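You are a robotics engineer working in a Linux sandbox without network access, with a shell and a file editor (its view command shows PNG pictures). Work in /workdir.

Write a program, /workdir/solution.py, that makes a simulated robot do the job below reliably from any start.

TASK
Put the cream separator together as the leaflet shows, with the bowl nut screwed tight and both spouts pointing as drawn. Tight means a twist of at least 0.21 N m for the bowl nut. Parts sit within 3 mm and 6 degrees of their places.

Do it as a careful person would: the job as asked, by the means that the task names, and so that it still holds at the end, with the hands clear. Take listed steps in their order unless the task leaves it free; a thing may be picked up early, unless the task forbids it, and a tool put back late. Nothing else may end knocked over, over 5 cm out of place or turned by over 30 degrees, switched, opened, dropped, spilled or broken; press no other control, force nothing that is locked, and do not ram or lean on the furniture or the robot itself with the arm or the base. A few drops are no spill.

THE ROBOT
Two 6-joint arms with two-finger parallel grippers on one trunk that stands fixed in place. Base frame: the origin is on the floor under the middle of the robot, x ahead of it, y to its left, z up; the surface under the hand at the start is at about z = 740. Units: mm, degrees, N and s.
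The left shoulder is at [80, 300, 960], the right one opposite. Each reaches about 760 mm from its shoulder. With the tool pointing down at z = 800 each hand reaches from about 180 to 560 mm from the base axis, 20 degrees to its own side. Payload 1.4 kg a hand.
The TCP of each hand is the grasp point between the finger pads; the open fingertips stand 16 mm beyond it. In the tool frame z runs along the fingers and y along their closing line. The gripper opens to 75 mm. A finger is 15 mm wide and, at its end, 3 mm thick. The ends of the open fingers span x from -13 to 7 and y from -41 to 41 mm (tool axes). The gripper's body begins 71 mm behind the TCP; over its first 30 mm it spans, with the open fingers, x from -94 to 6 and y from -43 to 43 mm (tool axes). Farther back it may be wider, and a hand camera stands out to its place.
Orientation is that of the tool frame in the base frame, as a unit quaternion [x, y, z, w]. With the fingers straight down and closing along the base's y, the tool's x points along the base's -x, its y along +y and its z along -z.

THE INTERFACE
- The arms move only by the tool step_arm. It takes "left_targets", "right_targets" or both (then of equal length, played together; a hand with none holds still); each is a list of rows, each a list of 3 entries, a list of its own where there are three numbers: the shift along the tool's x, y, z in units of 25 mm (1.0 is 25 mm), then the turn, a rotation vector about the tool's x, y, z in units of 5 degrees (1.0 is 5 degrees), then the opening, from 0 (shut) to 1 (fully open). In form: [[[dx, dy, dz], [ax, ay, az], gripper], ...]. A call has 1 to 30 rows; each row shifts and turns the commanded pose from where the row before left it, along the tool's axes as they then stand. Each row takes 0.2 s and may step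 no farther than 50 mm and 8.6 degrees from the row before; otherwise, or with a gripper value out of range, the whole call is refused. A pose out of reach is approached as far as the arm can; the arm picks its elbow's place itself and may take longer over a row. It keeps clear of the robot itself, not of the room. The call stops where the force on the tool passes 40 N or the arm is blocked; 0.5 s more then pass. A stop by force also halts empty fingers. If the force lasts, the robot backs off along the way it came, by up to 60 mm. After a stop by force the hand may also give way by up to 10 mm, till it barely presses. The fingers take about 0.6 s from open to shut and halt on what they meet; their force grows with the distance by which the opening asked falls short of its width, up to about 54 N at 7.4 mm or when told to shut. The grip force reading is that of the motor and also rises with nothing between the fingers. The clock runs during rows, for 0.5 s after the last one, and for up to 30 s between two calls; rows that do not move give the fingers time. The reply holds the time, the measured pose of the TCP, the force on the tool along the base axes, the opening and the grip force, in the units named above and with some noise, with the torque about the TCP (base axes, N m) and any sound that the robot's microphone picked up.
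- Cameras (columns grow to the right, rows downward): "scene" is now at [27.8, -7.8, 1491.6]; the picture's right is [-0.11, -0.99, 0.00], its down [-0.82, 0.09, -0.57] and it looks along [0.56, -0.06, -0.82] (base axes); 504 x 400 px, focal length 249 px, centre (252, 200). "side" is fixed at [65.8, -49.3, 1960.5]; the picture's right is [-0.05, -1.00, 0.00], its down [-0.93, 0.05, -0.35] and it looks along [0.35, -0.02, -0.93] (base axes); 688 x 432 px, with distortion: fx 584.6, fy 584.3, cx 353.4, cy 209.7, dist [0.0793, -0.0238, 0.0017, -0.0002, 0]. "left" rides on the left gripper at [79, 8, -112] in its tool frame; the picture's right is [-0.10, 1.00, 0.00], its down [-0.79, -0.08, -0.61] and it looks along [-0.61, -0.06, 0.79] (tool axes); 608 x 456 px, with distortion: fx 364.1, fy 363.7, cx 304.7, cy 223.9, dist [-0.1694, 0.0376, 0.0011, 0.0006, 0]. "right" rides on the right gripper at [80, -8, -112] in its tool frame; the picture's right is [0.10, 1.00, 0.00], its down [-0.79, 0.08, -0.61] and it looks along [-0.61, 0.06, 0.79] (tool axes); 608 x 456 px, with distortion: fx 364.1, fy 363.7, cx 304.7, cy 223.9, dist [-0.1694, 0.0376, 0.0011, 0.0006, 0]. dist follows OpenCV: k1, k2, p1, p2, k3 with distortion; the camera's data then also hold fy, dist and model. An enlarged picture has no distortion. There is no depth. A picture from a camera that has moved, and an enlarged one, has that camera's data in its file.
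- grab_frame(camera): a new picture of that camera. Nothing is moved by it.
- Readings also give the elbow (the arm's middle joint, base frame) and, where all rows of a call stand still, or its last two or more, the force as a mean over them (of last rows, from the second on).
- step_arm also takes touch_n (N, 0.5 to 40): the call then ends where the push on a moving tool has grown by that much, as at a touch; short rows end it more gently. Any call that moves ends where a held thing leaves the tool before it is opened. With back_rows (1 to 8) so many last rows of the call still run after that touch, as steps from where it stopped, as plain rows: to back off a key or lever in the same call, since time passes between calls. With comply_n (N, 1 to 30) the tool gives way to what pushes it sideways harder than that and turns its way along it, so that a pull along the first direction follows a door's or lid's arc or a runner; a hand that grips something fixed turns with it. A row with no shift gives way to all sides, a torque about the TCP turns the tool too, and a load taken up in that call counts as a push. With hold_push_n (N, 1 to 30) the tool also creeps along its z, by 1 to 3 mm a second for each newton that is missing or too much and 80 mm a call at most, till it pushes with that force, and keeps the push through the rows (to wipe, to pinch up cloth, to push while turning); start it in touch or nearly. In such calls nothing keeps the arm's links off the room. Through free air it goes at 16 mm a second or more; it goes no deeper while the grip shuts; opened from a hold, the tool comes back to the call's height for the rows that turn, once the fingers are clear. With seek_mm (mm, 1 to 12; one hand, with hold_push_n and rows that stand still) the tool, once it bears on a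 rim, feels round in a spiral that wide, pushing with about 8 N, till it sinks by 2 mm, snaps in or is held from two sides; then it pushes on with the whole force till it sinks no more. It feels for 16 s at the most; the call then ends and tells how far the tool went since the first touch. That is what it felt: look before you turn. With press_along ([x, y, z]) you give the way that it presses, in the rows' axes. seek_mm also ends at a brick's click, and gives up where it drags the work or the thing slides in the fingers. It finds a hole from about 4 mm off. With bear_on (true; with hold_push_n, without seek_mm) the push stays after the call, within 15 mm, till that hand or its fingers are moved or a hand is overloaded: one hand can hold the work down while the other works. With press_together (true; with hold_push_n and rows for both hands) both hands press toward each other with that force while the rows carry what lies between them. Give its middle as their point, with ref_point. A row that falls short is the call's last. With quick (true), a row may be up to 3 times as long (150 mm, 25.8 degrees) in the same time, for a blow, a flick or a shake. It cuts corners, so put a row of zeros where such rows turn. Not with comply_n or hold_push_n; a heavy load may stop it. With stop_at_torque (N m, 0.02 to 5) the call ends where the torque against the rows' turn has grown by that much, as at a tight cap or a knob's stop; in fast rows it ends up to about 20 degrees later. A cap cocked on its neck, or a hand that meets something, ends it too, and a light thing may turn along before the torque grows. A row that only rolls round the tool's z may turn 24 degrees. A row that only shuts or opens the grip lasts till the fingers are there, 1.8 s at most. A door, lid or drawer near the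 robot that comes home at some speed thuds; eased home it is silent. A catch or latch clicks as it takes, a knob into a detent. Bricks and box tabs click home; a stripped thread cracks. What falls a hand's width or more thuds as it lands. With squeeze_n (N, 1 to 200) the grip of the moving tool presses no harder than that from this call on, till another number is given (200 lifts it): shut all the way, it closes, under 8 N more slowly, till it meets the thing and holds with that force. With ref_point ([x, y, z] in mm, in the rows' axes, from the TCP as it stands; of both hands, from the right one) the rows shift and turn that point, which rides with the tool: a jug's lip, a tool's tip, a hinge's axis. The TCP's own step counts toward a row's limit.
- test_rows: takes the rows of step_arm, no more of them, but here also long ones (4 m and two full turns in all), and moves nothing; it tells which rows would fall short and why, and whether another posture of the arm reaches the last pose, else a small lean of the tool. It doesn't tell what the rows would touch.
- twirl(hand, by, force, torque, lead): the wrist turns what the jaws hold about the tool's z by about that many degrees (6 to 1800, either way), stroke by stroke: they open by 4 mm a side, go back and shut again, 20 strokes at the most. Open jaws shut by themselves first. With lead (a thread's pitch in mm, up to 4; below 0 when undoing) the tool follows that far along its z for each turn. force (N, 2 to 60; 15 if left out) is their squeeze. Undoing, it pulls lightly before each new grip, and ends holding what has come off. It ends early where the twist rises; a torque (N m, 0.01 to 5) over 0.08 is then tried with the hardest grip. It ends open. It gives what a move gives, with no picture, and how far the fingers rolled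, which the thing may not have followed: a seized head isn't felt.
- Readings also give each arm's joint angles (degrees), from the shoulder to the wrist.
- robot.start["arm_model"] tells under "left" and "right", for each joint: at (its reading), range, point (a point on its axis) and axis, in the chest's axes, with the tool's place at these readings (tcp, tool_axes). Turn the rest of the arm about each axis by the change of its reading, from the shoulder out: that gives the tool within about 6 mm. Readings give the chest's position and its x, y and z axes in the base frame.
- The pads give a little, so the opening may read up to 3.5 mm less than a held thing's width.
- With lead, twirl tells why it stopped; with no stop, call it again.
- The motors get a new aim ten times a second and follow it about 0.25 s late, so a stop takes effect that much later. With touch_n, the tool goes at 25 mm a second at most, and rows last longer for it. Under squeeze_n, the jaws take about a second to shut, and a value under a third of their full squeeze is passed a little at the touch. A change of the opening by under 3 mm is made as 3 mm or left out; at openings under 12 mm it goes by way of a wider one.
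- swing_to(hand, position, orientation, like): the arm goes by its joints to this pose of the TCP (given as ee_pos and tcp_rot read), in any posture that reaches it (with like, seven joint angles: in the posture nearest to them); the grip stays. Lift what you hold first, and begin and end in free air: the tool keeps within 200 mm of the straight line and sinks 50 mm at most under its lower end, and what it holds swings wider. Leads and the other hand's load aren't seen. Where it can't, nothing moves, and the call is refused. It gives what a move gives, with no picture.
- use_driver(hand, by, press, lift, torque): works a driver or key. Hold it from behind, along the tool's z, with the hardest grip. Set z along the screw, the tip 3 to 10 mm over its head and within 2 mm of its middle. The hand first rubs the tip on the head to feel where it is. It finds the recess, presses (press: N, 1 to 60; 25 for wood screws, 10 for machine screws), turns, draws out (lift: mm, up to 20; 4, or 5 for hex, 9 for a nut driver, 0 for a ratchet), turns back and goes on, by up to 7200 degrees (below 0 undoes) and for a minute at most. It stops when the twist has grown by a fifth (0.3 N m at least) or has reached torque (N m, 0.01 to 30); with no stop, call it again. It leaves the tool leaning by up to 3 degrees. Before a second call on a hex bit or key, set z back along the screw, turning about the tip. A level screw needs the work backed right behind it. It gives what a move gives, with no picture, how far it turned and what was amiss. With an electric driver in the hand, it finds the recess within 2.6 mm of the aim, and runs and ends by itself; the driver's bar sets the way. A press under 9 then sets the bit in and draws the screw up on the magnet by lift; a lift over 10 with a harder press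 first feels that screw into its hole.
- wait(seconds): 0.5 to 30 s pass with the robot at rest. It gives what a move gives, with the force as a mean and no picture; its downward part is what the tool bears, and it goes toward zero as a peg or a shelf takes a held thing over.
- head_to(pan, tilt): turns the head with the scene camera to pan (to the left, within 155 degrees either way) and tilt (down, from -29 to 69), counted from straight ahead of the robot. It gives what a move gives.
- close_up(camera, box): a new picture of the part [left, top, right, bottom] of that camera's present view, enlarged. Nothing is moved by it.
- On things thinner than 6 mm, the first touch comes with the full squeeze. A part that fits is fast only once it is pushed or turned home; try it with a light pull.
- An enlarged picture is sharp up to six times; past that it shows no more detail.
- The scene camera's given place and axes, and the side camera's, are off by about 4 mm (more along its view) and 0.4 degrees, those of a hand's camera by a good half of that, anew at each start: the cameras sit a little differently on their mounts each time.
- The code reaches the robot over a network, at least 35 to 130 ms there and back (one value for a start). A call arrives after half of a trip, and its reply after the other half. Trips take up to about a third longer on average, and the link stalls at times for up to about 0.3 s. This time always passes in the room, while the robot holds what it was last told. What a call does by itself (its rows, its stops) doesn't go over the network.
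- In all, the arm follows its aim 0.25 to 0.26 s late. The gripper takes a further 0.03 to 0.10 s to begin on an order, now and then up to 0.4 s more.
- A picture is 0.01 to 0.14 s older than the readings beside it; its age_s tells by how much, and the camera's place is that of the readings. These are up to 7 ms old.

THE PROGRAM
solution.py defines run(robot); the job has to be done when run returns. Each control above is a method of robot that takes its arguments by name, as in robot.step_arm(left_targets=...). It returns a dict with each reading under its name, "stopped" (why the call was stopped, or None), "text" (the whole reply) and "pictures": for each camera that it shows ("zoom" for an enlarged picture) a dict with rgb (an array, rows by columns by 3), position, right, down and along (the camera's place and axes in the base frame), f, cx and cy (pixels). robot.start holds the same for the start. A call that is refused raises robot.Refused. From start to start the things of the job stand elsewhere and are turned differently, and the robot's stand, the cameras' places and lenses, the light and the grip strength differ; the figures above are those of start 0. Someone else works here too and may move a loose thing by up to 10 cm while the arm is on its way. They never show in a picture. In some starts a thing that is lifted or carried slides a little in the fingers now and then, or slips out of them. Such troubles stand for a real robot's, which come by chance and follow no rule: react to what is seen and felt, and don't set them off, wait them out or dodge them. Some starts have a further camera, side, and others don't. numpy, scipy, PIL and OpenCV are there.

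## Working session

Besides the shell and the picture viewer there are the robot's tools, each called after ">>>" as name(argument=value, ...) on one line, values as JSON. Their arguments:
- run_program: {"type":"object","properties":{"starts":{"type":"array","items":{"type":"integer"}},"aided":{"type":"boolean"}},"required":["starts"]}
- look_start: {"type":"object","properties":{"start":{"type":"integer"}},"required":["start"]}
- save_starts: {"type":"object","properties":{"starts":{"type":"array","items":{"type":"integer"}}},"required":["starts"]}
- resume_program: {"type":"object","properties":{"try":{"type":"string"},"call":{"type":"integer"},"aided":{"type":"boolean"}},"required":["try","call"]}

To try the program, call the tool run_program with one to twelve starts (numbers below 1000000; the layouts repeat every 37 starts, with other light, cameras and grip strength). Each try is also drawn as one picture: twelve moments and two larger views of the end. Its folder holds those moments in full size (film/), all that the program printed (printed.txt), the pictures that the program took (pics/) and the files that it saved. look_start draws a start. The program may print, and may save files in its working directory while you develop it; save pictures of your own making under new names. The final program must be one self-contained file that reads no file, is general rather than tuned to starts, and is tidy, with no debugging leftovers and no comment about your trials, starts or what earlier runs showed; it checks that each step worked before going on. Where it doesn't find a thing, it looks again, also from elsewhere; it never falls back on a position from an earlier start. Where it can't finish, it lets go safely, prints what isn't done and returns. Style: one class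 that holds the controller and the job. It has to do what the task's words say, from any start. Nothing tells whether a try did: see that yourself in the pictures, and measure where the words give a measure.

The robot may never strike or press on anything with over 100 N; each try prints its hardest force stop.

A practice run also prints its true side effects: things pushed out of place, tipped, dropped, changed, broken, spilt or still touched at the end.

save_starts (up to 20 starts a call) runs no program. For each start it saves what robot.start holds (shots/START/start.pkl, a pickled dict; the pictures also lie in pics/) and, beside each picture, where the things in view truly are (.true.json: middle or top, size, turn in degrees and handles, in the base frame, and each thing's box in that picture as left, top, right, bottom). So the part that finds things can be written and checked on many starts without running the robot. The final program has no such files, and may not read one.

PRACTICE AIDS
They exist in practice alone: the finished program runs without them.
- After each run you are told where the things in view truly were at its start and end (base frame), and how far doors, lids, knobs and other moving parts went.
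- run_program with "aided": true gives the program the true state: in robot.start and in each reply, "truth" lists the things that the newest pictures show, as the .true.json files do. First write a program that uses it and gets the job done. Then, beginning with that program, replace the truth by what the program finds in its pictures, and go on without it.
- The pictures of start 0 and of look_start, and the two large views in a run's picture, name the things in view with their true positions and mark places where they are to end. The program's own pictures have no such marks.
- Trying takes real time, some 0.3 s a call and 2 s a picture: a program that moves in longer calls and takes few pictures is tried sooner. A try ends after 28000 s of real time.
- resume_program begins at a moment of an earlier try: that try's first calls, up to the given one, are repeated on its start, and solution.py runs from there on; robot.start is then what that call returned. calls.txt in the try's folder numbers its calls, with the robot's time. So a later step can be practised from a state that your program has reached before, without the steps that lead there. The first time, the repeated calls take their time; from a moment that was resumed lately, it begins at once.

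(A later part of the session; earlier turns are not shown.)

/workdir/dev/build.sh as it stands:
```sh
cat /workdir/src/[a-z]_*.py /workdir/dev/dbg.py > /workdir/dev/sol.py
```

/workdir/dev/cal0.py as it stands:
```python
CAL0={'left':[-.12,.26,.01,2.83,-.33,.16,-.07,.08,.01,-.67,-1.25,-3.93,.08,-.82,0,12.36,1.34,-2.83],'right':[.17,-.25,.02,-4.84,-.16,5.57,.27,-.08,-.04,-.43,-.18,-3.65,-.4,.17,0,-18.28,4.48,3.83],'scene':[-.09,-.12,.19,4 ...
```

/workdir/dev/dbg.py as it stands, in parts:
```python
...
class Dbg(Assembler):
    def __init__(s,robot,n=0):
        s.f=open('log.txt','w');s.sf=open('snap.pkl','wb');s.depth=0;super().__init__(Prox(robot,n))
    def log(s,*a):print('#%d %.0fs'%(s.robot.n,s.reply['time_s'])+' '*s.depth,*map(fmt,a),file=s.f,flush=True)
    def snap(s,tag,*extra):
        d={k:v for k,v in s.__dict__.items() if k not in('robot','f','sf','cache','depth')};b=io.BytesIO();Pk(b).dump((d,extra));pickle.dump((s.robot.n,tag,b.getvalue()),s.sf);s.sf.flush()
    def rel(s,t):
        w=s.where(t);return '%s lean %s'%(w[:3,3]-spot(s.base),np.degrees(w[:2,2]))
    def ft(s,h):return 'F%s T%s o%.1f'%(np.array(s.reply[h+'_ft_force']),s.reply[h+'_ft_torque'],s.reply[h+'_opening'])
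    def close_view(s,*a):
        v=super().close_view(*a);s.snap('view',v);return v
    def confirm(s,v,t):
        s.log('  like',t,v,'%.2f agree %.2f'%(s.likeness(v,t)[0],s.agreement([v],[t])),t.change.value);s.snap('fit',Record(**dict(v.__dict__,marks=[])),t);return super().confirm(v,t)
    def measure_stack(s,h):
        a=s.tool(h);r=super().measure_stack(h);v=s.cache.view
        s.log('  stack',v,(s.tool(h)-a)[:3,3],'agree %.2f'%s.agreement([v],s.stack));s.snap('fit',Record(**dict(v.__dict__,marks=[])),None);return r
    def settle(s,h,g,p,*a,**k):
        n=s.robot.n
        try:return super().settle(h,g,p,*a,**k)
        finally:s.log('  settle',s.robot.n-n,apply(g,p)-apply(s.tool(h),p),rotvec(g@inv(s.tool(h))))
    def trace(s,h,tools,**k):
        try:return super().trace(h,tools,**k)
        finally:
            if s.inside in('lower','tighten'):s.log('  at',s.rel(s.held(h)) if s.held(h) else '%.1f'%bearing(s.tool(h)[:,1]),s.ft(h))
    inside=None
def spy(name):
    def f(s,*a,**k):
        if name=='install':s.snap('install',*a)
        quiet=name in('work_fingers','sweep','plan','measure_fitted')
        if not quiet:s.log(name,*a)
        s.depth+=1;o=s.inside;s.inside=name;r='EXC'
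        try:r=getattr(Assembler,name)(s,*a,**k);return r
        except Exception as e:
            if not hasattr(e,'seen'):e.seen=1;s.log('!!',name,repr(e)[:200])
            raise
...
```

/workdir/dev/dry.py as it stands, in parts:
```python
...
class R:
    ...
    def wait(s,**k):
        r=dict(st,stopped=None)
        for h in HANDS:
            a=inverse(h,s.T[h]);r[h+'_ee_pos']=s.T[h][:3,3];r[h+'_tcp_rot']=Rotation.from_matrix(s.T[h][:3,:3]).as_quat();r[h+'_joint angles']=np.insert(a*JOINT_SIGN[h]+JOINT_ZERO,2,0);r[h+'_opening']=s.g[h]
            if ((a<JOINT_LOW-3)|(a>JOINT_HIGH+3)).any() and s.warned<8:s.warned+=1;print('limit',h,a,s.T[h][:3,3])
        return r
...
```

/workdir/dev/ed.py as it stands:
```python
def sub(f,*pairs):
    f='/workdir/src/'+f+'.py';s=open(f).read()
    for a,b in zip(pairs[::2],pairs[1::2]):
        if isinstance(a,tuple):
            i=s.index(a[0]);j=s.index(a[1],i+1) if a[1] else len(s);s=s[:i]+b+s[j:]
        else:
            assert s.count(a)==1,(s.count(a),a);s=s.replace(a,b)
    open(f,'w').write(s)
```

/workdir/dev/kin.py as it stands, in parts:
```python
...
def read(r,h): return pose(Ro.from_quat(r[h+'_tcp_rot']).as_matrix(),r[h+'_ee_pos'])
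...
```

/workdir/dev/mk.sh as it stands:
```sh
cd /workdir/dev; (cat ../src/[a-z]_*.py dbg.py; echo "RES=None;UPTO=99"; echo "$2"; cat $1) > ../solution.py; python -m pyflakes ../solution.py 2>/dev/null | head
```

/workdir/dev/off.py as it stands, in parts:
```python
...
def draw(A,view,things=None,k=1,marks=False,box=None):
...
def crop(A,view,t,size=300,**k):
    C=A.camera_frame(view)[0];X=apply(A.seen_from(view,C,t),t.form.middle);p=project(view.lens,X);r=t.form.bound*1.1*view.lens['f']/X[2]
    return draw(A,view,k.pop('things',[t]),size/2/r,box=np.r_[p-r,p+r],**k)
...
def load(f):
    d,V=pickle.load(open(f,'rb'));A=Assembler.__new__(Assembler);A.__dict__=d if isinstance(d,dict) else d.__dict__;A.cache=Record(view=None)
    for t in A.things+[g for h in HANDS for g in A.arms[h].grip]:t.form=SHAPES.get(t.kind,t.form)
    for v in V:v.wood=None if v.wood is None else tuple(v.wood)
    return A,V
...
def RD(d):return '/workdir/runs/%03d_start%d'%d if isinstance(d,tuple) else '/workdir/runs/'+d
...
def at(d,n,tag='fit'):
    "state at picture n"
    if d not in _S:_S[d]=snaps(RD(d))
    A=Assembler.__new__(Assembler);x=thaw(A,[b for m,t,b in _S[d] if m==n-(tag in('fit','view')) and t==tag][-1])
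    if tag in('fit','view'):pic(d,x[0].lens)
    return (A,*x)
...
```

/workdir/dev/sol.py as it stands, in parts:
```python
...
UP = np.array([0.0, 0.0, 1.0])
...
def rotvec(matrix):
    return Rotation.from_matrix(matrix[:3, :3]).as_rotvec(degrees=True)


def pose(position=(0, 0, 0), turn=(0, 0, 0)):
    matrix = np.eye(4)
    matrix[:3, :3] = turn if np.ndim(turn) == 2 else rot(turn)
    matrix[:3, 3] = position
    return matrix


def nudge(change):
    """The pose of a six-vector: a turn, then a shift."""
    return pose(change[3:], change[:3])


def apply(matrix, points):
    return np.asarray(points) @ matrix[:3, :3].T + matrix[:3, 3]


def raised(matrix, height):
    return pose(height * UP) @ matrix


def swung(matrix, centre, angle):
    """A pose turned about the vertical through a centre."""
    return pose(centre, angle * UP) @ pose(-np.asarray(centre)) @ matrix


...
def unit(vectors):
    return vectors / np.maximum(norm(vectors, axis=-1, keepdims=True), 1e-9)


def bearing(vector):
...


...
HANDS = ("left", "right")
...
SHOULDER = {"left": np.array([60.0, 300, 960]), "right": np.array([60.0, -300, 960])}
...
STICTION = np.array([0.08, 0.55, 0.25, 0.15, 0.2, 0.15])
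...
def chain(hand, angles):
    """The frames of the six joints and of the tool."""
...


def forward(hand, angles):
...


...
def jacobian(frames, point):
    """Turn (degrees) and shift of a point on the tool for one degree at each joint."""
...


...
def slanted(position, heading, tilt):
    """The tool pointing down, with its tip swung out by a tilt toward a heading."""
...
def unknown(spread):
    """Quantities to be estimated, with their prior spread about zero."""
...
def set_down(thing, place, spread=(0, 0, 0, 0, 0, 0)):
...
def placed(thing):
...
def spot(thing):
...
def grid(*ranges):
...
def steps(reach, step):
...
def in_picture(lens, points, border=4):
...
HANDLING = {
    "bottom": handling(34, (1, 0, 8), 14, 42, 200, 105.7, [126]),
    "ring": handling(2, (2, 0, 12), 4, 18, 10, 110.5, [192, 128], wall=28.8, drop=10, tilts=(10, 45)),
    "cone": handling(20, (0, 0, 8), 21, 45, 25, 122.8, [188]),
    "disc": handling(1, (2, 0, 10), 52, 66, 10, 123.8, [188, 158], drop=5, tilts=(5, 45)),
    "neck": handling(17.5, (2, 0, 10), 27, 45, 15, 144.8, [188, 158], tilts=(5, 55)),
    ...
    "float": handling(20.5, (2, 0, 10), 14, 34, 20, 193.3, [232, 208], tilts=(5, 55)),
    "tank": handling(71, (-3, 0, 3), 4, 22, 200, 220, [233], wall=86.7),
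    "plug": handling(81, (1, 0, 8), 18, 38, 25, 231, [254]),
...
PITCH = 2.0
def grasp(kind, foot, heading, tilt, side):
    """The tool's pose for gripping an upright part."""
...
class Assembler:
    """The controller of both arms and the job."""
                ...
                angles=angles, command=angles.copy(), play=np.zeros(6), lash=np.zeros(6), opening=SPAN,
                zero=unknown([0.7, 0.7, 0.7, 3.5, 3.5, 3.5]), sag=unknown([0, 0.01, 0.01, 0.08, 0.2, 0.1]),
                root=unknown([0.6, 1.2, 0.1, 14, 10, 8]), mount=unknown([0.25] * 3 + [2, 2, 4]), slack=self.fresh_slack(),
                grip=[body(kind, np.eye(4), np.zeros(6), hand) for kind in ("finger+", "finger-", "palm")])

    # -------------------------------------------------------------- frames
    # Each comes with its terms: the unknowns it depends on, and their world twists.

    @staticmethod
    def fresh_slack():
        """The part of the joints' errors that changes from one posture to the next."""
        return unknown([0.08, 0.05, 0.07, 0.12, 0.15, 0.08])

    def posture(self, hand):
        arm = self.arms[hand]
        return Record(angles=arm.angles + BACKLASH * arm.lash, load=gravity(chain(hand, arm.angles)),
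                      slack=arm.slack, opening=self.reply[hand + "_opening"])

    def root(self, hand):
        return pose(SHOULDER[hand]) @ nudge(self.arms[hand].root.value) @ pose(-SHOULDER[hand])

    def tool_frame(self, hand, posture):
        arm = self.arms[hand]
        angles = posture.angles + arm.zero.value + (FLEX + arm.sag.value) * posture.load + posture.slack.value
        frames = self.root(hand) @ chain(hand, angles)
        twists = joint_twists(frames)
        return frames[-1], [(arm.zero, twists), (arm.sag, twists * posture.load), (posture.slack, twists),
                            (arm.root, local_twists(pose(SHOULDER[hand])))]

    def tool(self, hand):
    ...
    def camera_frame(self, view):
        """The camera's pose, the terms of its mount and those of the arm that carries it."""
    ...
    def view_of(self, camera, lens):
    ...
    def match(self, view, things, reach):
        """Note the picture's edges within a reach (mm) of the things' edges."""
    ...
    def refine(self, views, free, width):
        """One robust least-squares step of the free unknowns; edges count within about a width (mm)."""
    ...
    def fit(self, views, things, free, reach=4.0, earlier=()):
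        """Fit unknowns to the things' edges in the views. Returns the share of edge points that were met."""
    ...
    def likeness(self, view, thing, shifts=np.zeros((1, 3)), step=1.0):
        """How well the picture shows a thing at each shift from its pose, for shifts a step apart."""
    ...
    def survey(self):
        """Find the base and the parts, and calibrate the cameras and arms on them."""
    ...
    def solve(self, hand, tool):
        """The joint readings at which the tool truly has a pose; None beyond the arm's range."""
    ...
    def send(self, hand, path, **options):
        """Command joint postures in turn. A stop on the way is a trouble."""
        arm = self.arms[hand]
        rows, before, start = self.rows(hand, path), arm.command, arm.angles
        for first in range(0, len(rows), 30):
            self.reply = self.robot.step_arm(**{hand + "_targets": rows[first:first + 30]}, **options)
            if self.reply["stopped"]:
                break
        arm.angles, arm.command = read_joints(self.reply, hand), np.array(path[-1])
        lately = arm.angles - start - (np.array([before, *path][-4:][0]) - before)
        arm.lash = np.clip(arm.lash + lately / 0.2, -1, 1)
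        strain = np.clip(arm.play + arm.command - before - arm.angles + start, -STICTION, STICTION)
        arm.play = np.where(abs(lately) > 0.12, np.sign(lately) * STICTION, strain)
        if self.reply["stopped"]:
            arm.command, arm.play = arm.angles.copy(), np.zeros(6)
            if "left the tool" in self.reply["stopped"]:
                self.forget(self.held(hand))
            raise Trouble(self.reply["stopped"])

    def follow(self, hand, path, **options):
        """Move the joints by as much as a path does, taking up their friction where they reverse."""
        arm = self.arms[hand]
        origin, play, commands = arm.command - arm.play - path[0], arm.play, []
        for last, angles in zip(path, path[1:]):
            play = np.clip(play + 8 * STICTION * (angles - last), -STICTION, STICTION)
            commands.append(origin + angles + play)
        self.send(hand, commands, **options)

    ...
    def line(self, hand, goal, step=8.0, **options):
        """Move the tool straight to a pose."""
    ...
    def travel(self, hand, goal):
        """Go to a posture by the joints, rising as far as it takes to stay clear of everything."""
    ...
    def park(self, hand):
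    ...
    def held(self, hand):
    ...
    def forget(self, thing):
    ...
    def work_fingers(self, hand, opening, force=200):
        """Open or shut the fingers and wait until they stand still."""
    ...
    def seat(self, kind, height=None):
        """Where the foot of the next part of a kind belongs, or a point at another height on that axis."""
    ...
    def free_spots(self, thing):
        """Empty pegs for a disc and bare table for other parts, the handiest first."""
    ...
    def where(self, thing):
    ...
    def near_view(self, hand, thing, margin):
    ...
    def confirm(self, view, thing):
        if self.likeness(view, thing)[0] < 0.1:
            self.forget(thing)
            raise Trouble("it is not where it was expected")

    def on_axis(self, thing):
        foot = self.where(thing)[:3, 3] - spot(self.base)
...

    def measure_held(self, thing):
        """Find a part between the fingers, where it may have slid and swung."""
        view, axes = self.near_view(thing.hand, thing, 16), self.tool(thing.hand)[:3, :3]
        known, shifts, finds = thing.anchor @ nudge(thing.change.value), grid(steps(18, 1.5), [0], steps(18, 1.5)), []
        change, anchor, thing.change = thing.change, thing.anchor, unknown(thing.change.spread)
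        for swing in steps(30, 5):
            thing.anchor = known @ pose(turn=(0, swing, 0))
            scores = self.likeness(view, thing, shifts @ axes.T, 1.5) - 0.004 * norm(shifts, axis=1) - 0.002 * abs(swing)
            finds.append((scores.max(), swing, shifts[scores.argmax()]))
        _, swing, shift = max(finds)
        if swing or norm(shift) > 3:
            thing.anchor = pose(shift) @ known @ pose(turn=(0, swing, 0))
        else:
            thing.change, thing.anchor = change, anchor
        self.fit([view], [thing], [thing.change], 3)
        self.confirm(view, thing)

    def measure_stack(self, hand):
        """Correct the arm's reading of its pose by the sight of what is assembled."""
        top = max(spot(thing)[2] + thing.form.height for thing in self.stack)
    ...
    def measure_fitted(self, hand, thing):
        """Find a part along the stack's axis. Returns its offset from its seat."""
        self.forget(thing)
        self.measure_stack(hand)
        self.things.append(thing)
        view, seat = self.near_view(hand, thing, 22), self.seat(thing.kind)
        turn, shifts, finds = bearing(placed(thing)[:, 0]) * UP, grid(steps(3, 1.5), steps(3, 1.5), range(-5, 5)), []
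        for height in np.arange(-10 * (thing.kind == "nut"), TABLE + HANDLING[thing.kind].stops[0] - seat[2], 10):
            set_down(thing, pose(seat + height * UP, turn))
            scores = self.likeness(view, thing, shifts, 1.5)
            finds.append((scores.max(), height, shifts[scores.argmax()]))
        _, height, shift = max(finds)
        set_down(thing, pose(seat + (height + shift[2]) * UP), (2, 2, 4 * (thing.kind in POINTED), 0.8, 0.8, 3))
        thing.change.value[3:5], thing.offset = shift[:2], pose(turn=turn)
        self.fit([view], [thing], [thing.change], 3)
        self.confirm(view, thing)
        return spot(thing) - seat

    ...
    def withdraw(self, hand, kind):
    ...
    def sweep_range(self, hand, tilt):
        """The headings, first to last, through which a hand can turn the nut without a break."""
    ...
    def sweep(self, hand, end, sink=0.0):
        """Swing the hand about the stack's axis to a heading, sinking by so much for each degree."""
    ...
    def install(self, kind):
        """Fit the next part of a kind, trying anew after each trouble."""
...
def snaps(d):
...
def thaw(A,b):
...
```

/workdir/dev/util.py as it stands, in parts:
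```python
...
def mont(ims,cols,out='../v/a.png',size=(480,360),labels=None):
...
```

View /workdir/v/a.png

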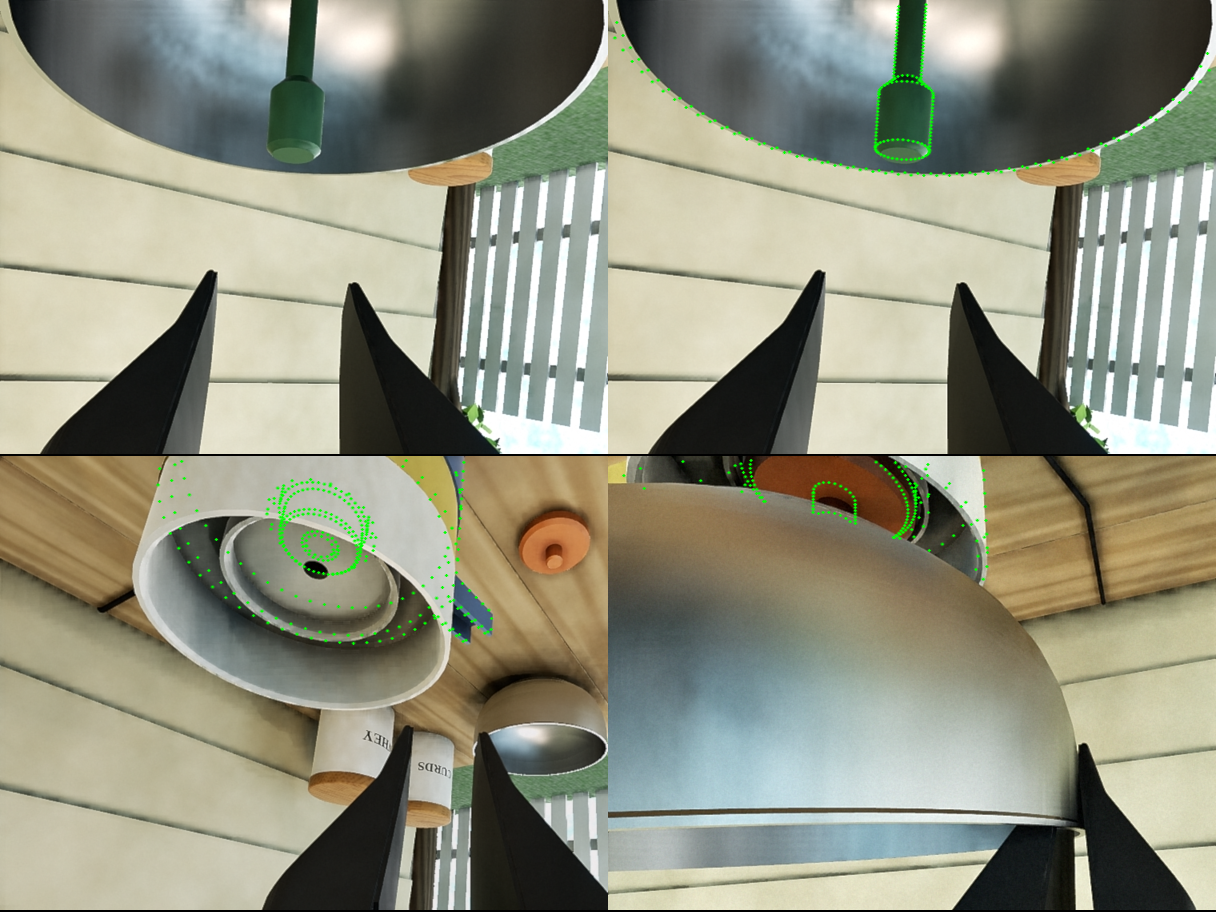

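```bash
cd /workdir/dev; python - <<'EOF'
from off import *
import json
A,v,t=at((19,1),1174);ims=[]
fs=[f for f in glob.glob(RD((19,1))+'/pics/*.json')];fs.sort(key=lambda f:int(os.path.basename(f).split('_')[0]));print(len(fs),fs[-1])
set_down(t,pose(A.seat('plug',235)))
for f in fs[::-1]:
    j=json.load(open(f))
    if j['position'][2]>1400 and 'zoom' in f:
        j['rgb']=cv2.imread(f[:-4]+'png')[:,:,::-1].copy();w=A.view_of('scene',j);C=A.camera_frame(w)[0]
        if in_picture(j,apply(inv(C),spot(t)+25*UP),40):
            ims+=[crop(A,w,t,400,things=[]),crop(A,w,t,400,things=A.things[-2:])];break
B,w,k=at((19,1),1030);ims.append(w.lens['rgb'])
B,w,k=at((19,1),1096 if 0 else [m+1 for m,tg,b in snaps(RD((19,1))) if tg=='fit' and m>1092][1]);ims.append(w.lens['rgb']);ims.append(draw(B,w,[k]))
B,w,k=at((19,1),[m+1 for m,tg,b in snaps(RD((19,1))) if tg=='fit' and m>1092][3]);ims.append(draw(B,w))
mont(ims,3,size=(500,400))
EOF
```

```text
416 /workdir/runs/019_start1/pics/1568_left.json
```

View /workdir/v/a.png

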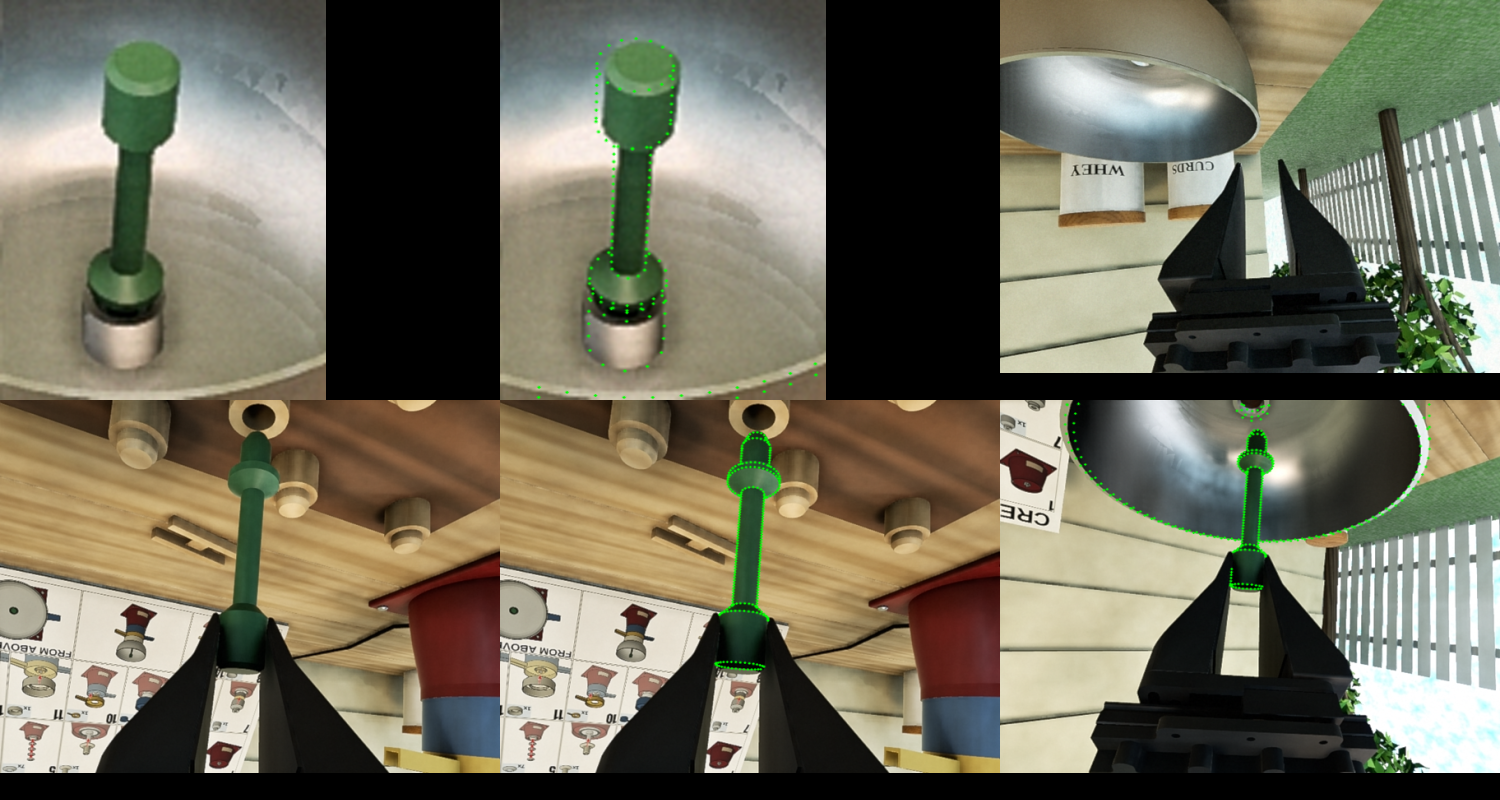

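```bash
cd /workdir/dev; ls ../runs/01[0-6]_start0/*.pkl; python - <<'EOF'
from off import *
np.set_printoptions(precision=3)
A=Assembler.__new__(Assembler)
for s in(12,1,8,6):
  for h in HANDS:
    D=[];last=None
    for m,tg,b in snaps(RD((19,s))):
        if tg=='view':
            v=thaw(A,b)[0];a=A.arms[v.camera]
            if v.camera==h and (last is None or (last!=a.angles).any()):
                last=a.angles;F=chain(h,a.angles);J=jacobian(F,F[-1][:3,3]);tau=-(J[:3].T@A.reply[h+'_ft_torque']+np.degrees(J[3:]).T@A.reply[h+'_ft_force']/1000)
                D.append((tau,a.command-a.angles,a.play/STICTION))
    if len(D)<20:continue
    T,E,P=np.array(D).transpose(1,0,2);dT,dE=np.diff(T,axis=0),np.diff(E,axis=0)
    print(s,h,len(D),'K Nm/rad',(57.3*(dT*dE).sum(0)/(dE*dE).sum(0)).round(),'r',np.array([np.corrcoef(dT[:,j],dE[:,j])[0,1] for j in range(6)]).round(2),'\n   tau+',np.array([np.median(T[P[:,j]>.9,j]) for j in range(6)]),'tau-',np.array([np.median(T[P[:,j]<-.9,j]) for j in range(6)]))
EOF
```

```text
../runs/010_start0/s001.pkl
../runs/010_start0/s002.pkl
../runs/010_start0/s003.pkl
../runs/010_start0/s004.pkl
../runs/010_start0/s005.pkl
../runs/010_start0/s006.pkl
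../runs/010_start0/s007.pkl
../runs/010_start0/s008.pkl
../runs/010_start0/s009.pkl
../runs/010_start0/s010.pkl
../runs/010_start0/s011.pkl
../runs/010_start0/s012.pkl
../runs/010_start0/s013.pkl
../runs/010_start0/s014.pkl
../runs/010_start0/s015.pkl
../runs/010_start0/s016.pkl
../runs/010_start0/s017.pkl
../runs/010_start0/s018.pkl
../runs/010_start0/s019.pkl
../runs/010_start0/s020.pkl
../runs/010_start0/s021.pkl
../runs/010_start0/s022.pkl
../runs/010_start0/s023.pkl
../runs/010_start0/s024.pkl
../runs/010_start0/s025.pkl
../runs/010_start0/s026.pkl
../runs/010_start0/s027.pkl
../runs/010_start0/s028.pkl
../runs/010_start0/s029.pkl
../runs/010_start0/s030.pkl
../runs/010_start0/s031.pkl
../runs/010_start0/s032.pkl
../runs/010_start0/s033.pkl
../runs/010_start0/s034.pkl
../runs/010_start0/s035.pkl
../runs/010_start0/s036.pkl
../runs/010_start0/s037.pkl
../runs/010_start0/s038.pkl
../runs/010_start0/s039.pkl
../runs/011_start0/s001.pkl
../runs/011_start0/s002.pkl
../runs/011_start0/s003.pkl
../runs/011_start0/s004.pkl
../runs/011_start0/s005.pkl
../runs/011_start0/s006.pkl
../runs/011_start0/s007.pkl
../runs/011_start0/s008.pkl
../runs/011_start0/s009.pkl
../runs/011_start0/s010.pkl
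../runs/011_start0/s011.pkl
../runs/011_start0/s012.pkl
../runs/011_start0/s013.pkl
../runs/011_start0/s014.pkl
../runs/011_start0/s015.pkl
../runs/011_start0/s016.pkl
../runs/011_start0/s017.pkl
../runs/011_start0/s018.pkl
../runs/011_start0/s019.pkl
../runs/011_start0/s020.pkl
../runs/011_start0/s021.pkl
../runs/011_start0/s022.pkl
../runs/011_start0/s023.pkl
../runs/011_start0/s024.pkl
../runs/011_start0/s025.pkl
../runs/011_start0/s026.pkl
../runs/011_start0/s027.pkl
../runs/011_start0/s028.pkl
../runs/011_start0/s029.pkl
../runs/011_start0/s030.pkl
../runs/011_start0/s031.pkl
../runs/011_start0/s032.pkl
../runs/011_start0/s033.pkl
../runs/011_start0/s034.pkl
../runs/011_start0/s035.pkl
../runs/011_start0/s036.pkl
../runs/011_start0/s037.pkl
../runs/011_start0/s038.pkl
../runs/011_start0/s039.pkl
../runs/011_start0/s040.pkl
../runs/012_start0/s001.pkl
../runs/012_start0/s002.pkl
../runs/012_start0/s003.pkl
../runs/012_start0/s004.pkl
../runs/012_start0/s005.pkl
../runs/012_start0/s006.pkl
../runs/012_start0/s007.pkl
../runs/012_start0/s008.pkl
../runs/012_start0/s009.pkl
../runs/012_start0/s010.pkl
../runs/012_start0/s011.pkl
../runs/012_start0/s012.pkl
../runs/012_start0/s013.pkl
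../runs/012_start0/s014.pkl
../runs/012_start0/s015.pkl
../runs/012_start0/s016.pkl
../runs/012_start0/s017.pkl
../runs/012_start0/s018.pkl
../runs/013_start0/s001.pkl
../runs/013_start0/s002.pkl
../runs/013_start0/s003.pkl
../runs/013_start0/s004.pkl
../runs/013_start0/s005.pkl
../runs/013_start0/s006.pkl
../runs/013_start0/s007.pkl
../runs/013_start0/s008.pkl
../runs/013_start0/s009.pkl
../runs/014_start0/s001.pkl
../runs/014_start0/s002.pkl
../runs/014_start0/s003.pkl
../runs/014_start0/s004.pkl
../runs/014_start0/s005.pkl
../runs/014_start0/s006.pkl
../runs/014_start0/s007.pkl
../runs/014_start0/s008.pkl
../runs/014_start0/s009.pkl
../runs/015_start0/fing.pkl
../runs/015_start0/out.pkl
../runs/016_start0/s001.pkl
../runs/016_start0/s002.pkl
../runs/016_start0/s003.pkl
../runs/016_start0/s004.pkl
../runs/016_start0/s005.pkl
../runs/016_start0/s006.pkl
../runs/016_start0/s007.pkl
../runs/016_start0/s008.pkl
../runs/016_start0/s009.pkl
../runs/016_start0/s010.pkl
../runs/016_start0/s011.pkl
../runs/016_start0/s012.pkl
12 right 73 K Nm/rad [ 14.  19.  35. -11.  -0.   4.] r [ 0.17  0.54  0.54 -0.2  -0.02  0.27] 
   tau+ [ 0.003 -0.251  0.274 -0.193 -0.005  0.025] tau- [ 0.007 -0.089 -0.382  0.047 -0.019  0.011]
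1 left 42 K Nm/rad [-16.   7.  45.   3.   4.  -0.] r [-0.13  0.21  0.57  0.07  0.16  0.  ] 
   tau+ [-0.038 -0.244  0.2   -0.071 -0.013  0.007] tau- [-0.096 -0.178 -0.769  0.146  0.012 -0.004]
1 right 92 K Nm/rad [10.  9. 27. -8. -1.  3.] r [ 0.09  0.22  0.5  -0.2  -0.03  0.2 ] 
   tau+ [ 0.03  -0.281  0.32  -0.239  0.     0.025] tau- [-0.096 -0.095 -0.465  0.203  0.019  0.002]
8 right 96 K Nm/rad [ 3. 18. 27.  2.  5.  3.] r [0.03 0.46 0.39 0.05 0.26 0.16] 
   tau+ [ 0.022  0.054  0.336 -0.067 -0.029  0.023] tau- [-0.102 -0.062 -0.326  0.133  0.023  0.001]
6 left 45 K Nm/rad [12. 25. 27. -2.  1.  0.] r [ 0.1   0.6   0.5  -0.05  0.07  0.01] 
   tau+ [ 0.036 -0.295  0.378 -0.61  -0.039  0.133] tau- [-0.319 -0.153 -0.862  0.113  0.054 -0.024]
6 right 49 K Nm/rad [ 12.  14.  36. -19.   2.   3.] r [ 0.19  0.34  0.51 -0.34  0.17  0.4 ] 
   tau+ [ 0.067 -0.012  0.321  0.016 -0.008 -0.01 ] tau- [-0.029 -0.038 -0.249  0.1    0.011 -0.002]
```

```bash
cd /workdir/dev; python - <<'EOF'
from ed import sub
sub('g_move',('''        lately = arm.angles''','''        if self.reply["stopped"]:
            arm.command'''),'''        self.track_friction(arm, np.diff([before, *path], axis=0), arm.angles - start)
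''','''    def follow(''','''    @staticmethod
    def track_friction(arm, commanded, moved):
        """Note how far the command leads each joint within its friction, and on which side its gears bear."""
        moves = []
        for step in commanded:
            play = np.clip(arm.play + step, -STICTION, STICTION)
            moves.append(step - play + arm.play)
            arm.play = play
        moves[0] = moves[0] + moved - sum(moves)
        for move in moves:
            arm.lash = np.clip(arm.lash + move / 0.2, -1, 1)
        arm.play = np.where(abs(moves[-1]) > 0.12, np.sign(moves[-1]) * STICTION, arm.play)

    def follow(''')
sub('j_job',('''    def measure_held''','''    def measure_stack'''),'''    def measure_held(self, thing):
        """Find a part between the fingers, where it may have slid down and swung."""
        view, axes = self.near_view(thing.hand, thing, 16), self.tool(thing.hand)[:3, :3]
        known, down = thing.anchor @ nudge(thing.change.value), unit(axes[2] * (-1, 0, -1))
        self.fit([view], [thing], [thing.change], 3)
        score, steady = self.likeness(view, thing)[0], (thing.anchor, thing.change)
        slides, finds = grid(np.arange(-9, HANDLING[thing.kind].hold, 1.5), steps(6, 1.5)), []
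        shifts, thing.change = slides @ [down, np.cross(down, (0, 1, 0))], unknown(thing.change.spread)
        for swing in steps(35, 5):
            thing.anchor = known @ pose(turn=(0, swing, 0))
            scores = self.likeness(view, thing, shifts @ axes.T, 1.5) - abs(slides) @ (0.002, 0.012)
            finds.append((scores.max(), swing, pose(shifts[scores.argmax()]) @ thing.anchor))
        thing.anchor = max(finds)[2]
        self.fit([view], [thing], [thing.change], 3)
        if self.likeness(view, thing)[0] < 1.2 * score + 0.03:
            thing.anchor, thing.change = steady
        self.confirm(view, thing)

''','''        self.forget(thing)
        self.measure_stack(hand)
        self.things.append(thing)
''','''        self.measure_stack(hand)
''','''HANDLING[thing.kind].hold''','''min(thing.form.height, 24) - 2''')
sub('d_parts','220, [233]','220, [270, 233]')
s=open('dbg.py').read()
s=s.replace("    inside=None\n","""    inside=None
    def send(s,h,path,**k):
        a=s.arms[h];b=(a.command,a.angles,a.play)
        try:return super().send(h,path,**k)
        finally:
            pickle.dump((s.robot.n,s.inside,h,*b,np.array(path),a.angles,s.reply[h+'_ft_force'],s.reply[h+'_ft_torque'],s.reply[h+'_opening'],bool(s.held(h))),open('send.pkl','ab'))
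            x=[l for l in s.reply['text'].split('\\n') if not l.startswith(('time_s','left','right','chest','head','stopped'))]
            if x:s.log('TEXT',x)
""").replace("    def confirm(s,v,t):\n","    def confirm(s,v,t):\n        s.match(v,[t],1);s.refine([v],[unknown([1])],.3)\n")
open('dbg.py','w').write(s)
EOF
cat > r3.py <<'EOF'
def wrench(A,h,n=4):
    return np.mean([np.r_[r[h+'_ft_torque'],r[h+'_ft_force']] for r in [A.robot.wait(seconds=.5) for _ in range(n)]],0)
def JT(A,h,p=None):
    F=chain(h,A.arms[h].angles);J=jacobian(F,apply(F[-1],(0,0,0) if p is None else p));return np.c_[J[:3].T,np.degrees(J[3:]).T/1000]
class X(Dbg):
    def screw_down(s,nut,tilt):
        h,way=nut.hand,HANDLING['nut'];s.sweep(h,s.sweep_range(h,tilt)[-2],PITCH/360);set_down(nut,s.where(nut));s.work_fingers(h,48);H=s.sweep_range(h,tilt)[1:-1];big=0
        for k in range(24):
            s.sweep(h,H[0]);z=185+s.measure_fitted(h,nut)[2];s.settle(h,grasp('nut',s.seat('nut',z),H[0],tilt,0),way.point,1.1,5)
            if z>175.5:s.work_fingers(h,0,14);s.sweep(h,H[-1],PITCH/360)
            else:
                s.work_fingers(h,0,200)
                for i in range(len(H)-1):
                    T=s.tool(h);s.trace(h,[T,swung(T,spot(s.base),-5)]);W=wrench(s,h,3);s.log('step %.1f tz %.3f'%(bearing(s.tool(h)[:,1]),W[2]),W[3:],apply(s.tool(h),way.point)-spot(s.base),s.reply[h+'_opening'])
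                    if W[2]>.15:s.near_view(h,nut,4);big+=1
                    if big>24:return s.work_fingers(h,48),s.withdraw(h,'nut'),s.stack.append(nut)
                s.send(h,[s.arms[h].angles])
            s.work_fingers(h,48)
    def lower(s,t,place):
        if t.kind!='plug':return super().lower(t,place)
        r=super().lower(t,raised(place,4));h=t.hand;a=s.arms[h];u=a.command-a.angles;W0=wrench(s,h);p=HANDLING['plug'].point
        s.close_view('scene',s.seat('plug')+30*UP,40)
        for F in (3,6,9,12,15,18,21,24,27,30,15,0):
            up=(forward(h,a.angles)@inv(s.tool(h)))[:3,2];d=np.degrees(JT(s,h,p)@np.r_[0,0,0,-F*up]/s.K)
            s.send(h,np.linspace(a.command,a.angles+u+d,4)[1:]);W=wrench(s,h)-W0
            s.log('push',F,s.rel(t),W[3:],'T',W[:3].round(2).tolist(),'want',F*up)
        s.close_view('scene',s.seat('plug')+30*UP,40)
        return True
def run(robot):
    A=X(robot)
    try:
        A.survey()
        if abs(robot.start['left_ee_pos'][0]-306.6)<.3:
            for k in('bottom','ring','hood','nut'):A.install(k)
        else:
            h='left';a=A.arms[h];P=[p for p in A.free_spots([t for t in A.things if t.kind=='hood'][0]) if p[1]>0]
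            A.install('milk');A.install('cream');t=[t for t in A.things if t.kind=='chamber'][0];P=spot(t).copy();A.install('chamber');A.install('float');A.park('right');D=[]
            for dh in(0,-45):
                a.opening=0.;G=slanted(P+17*UP,bearing(P-SHOULDER[h])+dh,25);A.travel(h,A.solve(h,raised(G,40)));A.line(h,G,4);W0=wrench(A,h);u=a.command-a.angles;c=a.command
                for i in range(6):
                    T=A.tool(h);A.trace(h,[T,raised(T,-4),raised(T,-8)]);W=wrench(A,h)-W0;D.append((-JT(A,h)@W,a.command-a.angles-u));A.log('table',W[3:],D[-1][0].round(2).tolist(),D[-1][1].round(2).tolist(),(A.tool(h)-G)[:3,3])
                A.send(h,np.linspace(a.command,c,4));A.line(h,raised(G,50))
            T,E=np.array(D).transpose(1,0,2);K=(57.3*(T*E).sum(0)+np.array([80,80,80,20,10,10]))/((E*E).sum(0)+1);A.log('K',K);A.K=np.r_[80,80,80,np.clip(K[3:],9,50)] if 55<K[1]<110 else np.clip(K,9,200)
            A.install('tank');A.install('plug')
        for h in HANDS:A.park(h)
        A.close_view('scene',A.seat('plug')+30*UP,40)
    except Exception:A.log(traceback.format_exc())
    A.snap('end');print('fitted',len(A.stack)-1)
EOF
sh mk.sh r3.py; python - <<'EOF'
from off import *
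for d,n in[((18,1),164),((19,10),74),((19,6),226),((19,2),510),((19,1),443),((19,1),221),((19,2),446),((19,1),1042)]:
    A,v=at(d,n,'view');t=A.held(v.camera);A.close_view=lambda *a:v;p=placed(t);t0=time.time();A.measure_held(t);print(t.kind,A.likeness(v,t),(placed(t)-p)[:3,3],rotvec(placed(t)@inv(p)))
EOF
```

```text
cone [0.63] [15.22 -0.13  8.46] [ 0.33 14.05 -0.25]
bottom [0.54] [ 8.36  0.01 10.85] [ 0.01  0.1  -0.  ]
disc [0.66] [-2.16 -0.13  2.64] [ 0.16  0.11 -0.17]
hood [0.37] [-7.06  0.29  7.76] [-0.04 -2.37  0.16]
disc [0.56] [-1.55  0.05  1.25] [ 2.15 27.34 -2.49]
disc [0.41] [ 0.86 -0.49 -0.92] [ 0.9  26.06 -1.19]
disc [0.46] [-1.16  0.74  0.92] [-0.84  7.64  0.8 ]
tank [0.36] [-0.35  0.24  0.52] [-0.18  0.13 -0.18]
```

>>> run_program(starts=[0,3,12], aided=true)

```text
start 0: the program ran to its end; ended at 746 s after 590 calls; force stops 0; side effects: none; picture: runs/020_start0/film.png
truly, at the start (base frame, mm): bowl bottom middle [608.0, -280.0, 780.0], turned 97.0 degrees; rubber ring middle [480.0, -379.0, 751.0], turned -68.0 degrees; distributor cone middle [558.0, -528.0, 759.0], turned 40.0 degrees; cone disc middle [301.0, -315.0, 768.0], turned -92.0 degrees; cone disc middle [298.0, -397.0, 768.0], turned -92.0 degrees; cone disc middle [295.0, -479.0, 768.0], turned -92.0 degrees; cone disc middle [292.0, -561.0, 768.0], turned -92.0 degrees; cone disc middle [383.0, -318.0, 768.0], turned -92.0 degrees; cone disc middle [380.0, -400.0, 768.0], turned -92.0 degrees; cone disc middle [374.0, -564.0, 768.0], turned -92.0 degrees; necked disc middle [377.0, -482.0, 773.0], turned -92.0 degrees; bowl hood middle [604.0, -399.0, 769.0], turned -117.0 degrees; milk spout middle [571.0, 56.0, 769.0], turned -14.0 degrees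; cream spout middle [348.0, 353.0, 757.0], turned -100.0 degrees; float chamber middle [393.0, 67.0, 761.0], turned -179.0 degrees; float middle [293.0, -104.0, 753.0], turned -144.0 degrees
truly, at the end (base frame, mm): bowl bottom middle [450.0, -120.0, 886.0], turned 84.0 degrees; rubber ring middle [451.0, -120.0, 853.0], turned 12.0 degrees; distributor cone middle [558.0, -528.0, 759.0], turned 40.0 degrees; cone disc middle [301.0, -315.0, 768.0], turned -92.0 degrees; cone disc middle [298.0, -397.0, 768.0], turned -92.0 degrees; cone disc middle [295.0, -479.0, 768.0], turned -92.0 degrees; cone disc middle [292.0, -561.0, 768.0], turned -92.0 degrees; cone disc middle [383.0, -318.0, 768.0], turned -92.0 degrees; cone disc middle [380.0, -400.0, 768.0], turned -92.0 degrees; cone disc middle [374.0, -564.0, 768.0], turned -92.0 degrees; necked disc middle [377.0, -482.0, 773.0], turned -92.0 degrees; bowl hood middle [451.0, -120.0, 884.0], turned -101.0 degrees; milk spout middle [571.0, 56.0, 769.0], turned -14.0 degrees; cream spout middle [348.0, 353.0, 757.0], turned -100.0 degrees; float chamber middle [393.0, 67.0, 761.0], turned -179.0 degrees; float middle [293.0, -104.0, 753.0], turned -144.0 degrees
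fitted 4

start 3: the program ran to its end; ended at 507 s after 347 calls; force stops 1, the hardest at 42 N; side effects: none; picture: runs/020_start3/film.png
truly, at the start (base frame, mm): bowl bottom middle [646.0, -151.0, 780.0], turned -159.0 degrees; rubber ring middle [501.0, -327.0, 751.0], turned -57.0 degrees; distributor cone middle [585.0, -440.0, 759.0], turned -64.0 degrees; cone disc middle [303.0, -276.0, 768.0], turned -89.0 degrees; cone disc middle [305.0, -358.0, 768.0], turned -89.0 degrees; cone disc middle [307.0, -440.0, 768.0], turned -89.0 degrees; cone disc middle [310.0, -522.0, 768.0], turned -89.0 degrees; cone disc middle [385.0, -274.0, 768.0], turned -89.0 degrees; cone disc middle [387.0, -356.0, 768.0], turned -89.0 degrees; cone disc middle [391.0, -520.0, 768.0], turned -89.0 degrees; necked disc middle [389.0, -438.0, 773.0], turned -89.0 degrees; bowl hood middle [610.0, -287.0, 769.0], turned 143.0 degrees; milk spout middle [564.0, 72.0, 769.0], turned 161.0 degrees; cream spout middle [315.0, 352.0, 757.0], turned 70.0 degrees; float chamber middle [348.0, 65.0, 761.0], turned -95.0 degrees; float middle [344.0, -46.0, 753.0], turned -100.0 degrees
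truly, at the end (base frame, mm): bowl bottom middle [646.0, -151.0, 780.0], turned -159.0 degrees; rubber ring middle [501.0, -327.0, 751.0], turned -57.0 degrees; distributor cone middle [585.0, -440.0, 759.0], turned -64.0 degrees; cone disc middle [303.0, -276.0, 768.0], turned -89.0 degrees; cone disc middle [305.0, -358.0, 768.0], turned -89.0 degrees; cone disc middle [307.0, -440.0, 768.0], turned -89.0 degrees; cone disc middle [310.0, -522.0, 768.0], turned -89.0 degrees; cone disc middle [385.0, -274.0, 768.0], turned -89.0 degrees; cone disc middle [387.0, -356.0, 768.0], turned -89.0 degrees; cone disc middle [391.0, -520.0, 768.0], turned -89.0 degrees; necked disc middle [389.0, -438.0, 773.0], turned -89.0 degrees; bowl hood middle [610.0, -287.0, 769.0], turned 143.0 degrees; milk spout middle [500.0, -88.0, 874.0], turned 90.0 degrees; cream spout middle [500.0, -155.0, 914.0], turned -90.0 degrees; float chamber middle [500.0, -121.0, 945.0], turned -124.0 degrees; float middle [502.0, -121.0, 947.0], turned -119.0 degrees
fitted 4

start 12: the program ran to its end; ended at 369 s after 240 calls; force stops 1, the hardest at 45 N; side effects: none; picture: runs/020_start12/film.png
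truly, at the start (base frame, mm): bowl bottom middle [559.0, -222.0, 780.0], turned 127.0 degrees; rubber ring middle [468.0, -385.0, 751.0], turned -91.0 degrees; distributor cone middle [547.0, -446.0, 759.0], turned 173.0 degrees; cone disc middle [291.0, -256.0, 768.0], turned -91.0 degrees; cone disc middle [289.0, -338.0, 768.0], turned -91.0 degrees; cone disc middle [287.0, -420.0, 768.0], turned -91.0 degrees; cone disc middle [285.0, -502.0, 768.0], turned -91.0 degrees; cone disc middle [373.0, -258.0, 768.0], turned -91.0 degrees; cone disc middle [371.0, -340.0, 768.0], turned -91.0 degrees; cone disc middle [367.0, -504.0, 768.0], turned -91.0 degrees; necked disc middle [369.0, -422.0, 773.0], turned -91.0 degrees; bowl hood middle [584.0, -359.0, 769.0], turned 42.0 degrees; milk spout middle [508.0, 78.0, 769.0], turned 9.0 degrees; cream spout middle [373.0, 281.0, 757.0], turned 173.0 degrees; float chamber middle [308.0, 43.0, 761.0], turned 170.0 degrees; float middle [279.0, -152.0, 753.0], turned -98.0 degrees
truly, at the end (base frame, mm): bowl bottom middle [559.0, -222.0, 780.0], turned 127.0 degrees; rubber ring middle [468.0, -385.0, 751.0], turned -91.0 degrees; distributor cone middle [547.0, -446.0, 759.0], turned 173.0 degrees; cone disc middle [291.0, -256.0, 768.0], turned -91.0 degrees; cone disc middle [289.0, -338.0, 768.0], turned -91.0 degrees; cone disc middle [287.0, -420.0, 768.0], turned -91.0 degrees; cone disc middle [285.0, -502.0, 768.0], turned -91.0 degrees; cone disc middle [373.0, -258.0, 768.0], turned -91.0 degrees; cone disc middle [371.0, -340.0, 768.0], turned -91.0 degrees; cone disc middle [367.0, -504.0, 768.0], turned -91.0 degrees; necked disc middle [369.0, -422.0, 773.0], turned -91.0 degrees; bowl hood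 middle [584.0, -359.0, 769.0], turned 42.0 degrees; milk spout middle [450.0, -88.0, 874.0], turned 90.0 degrees; cream spout middle [450.0, -155.0, 914.0], turned -90.0 degrees; float chamber middle [451.0, -122.0, 945.0], turned 150.0 degrees; float middle [452.0, -121.0, 947.0], turned -117.0 degrees
fitted 4
```

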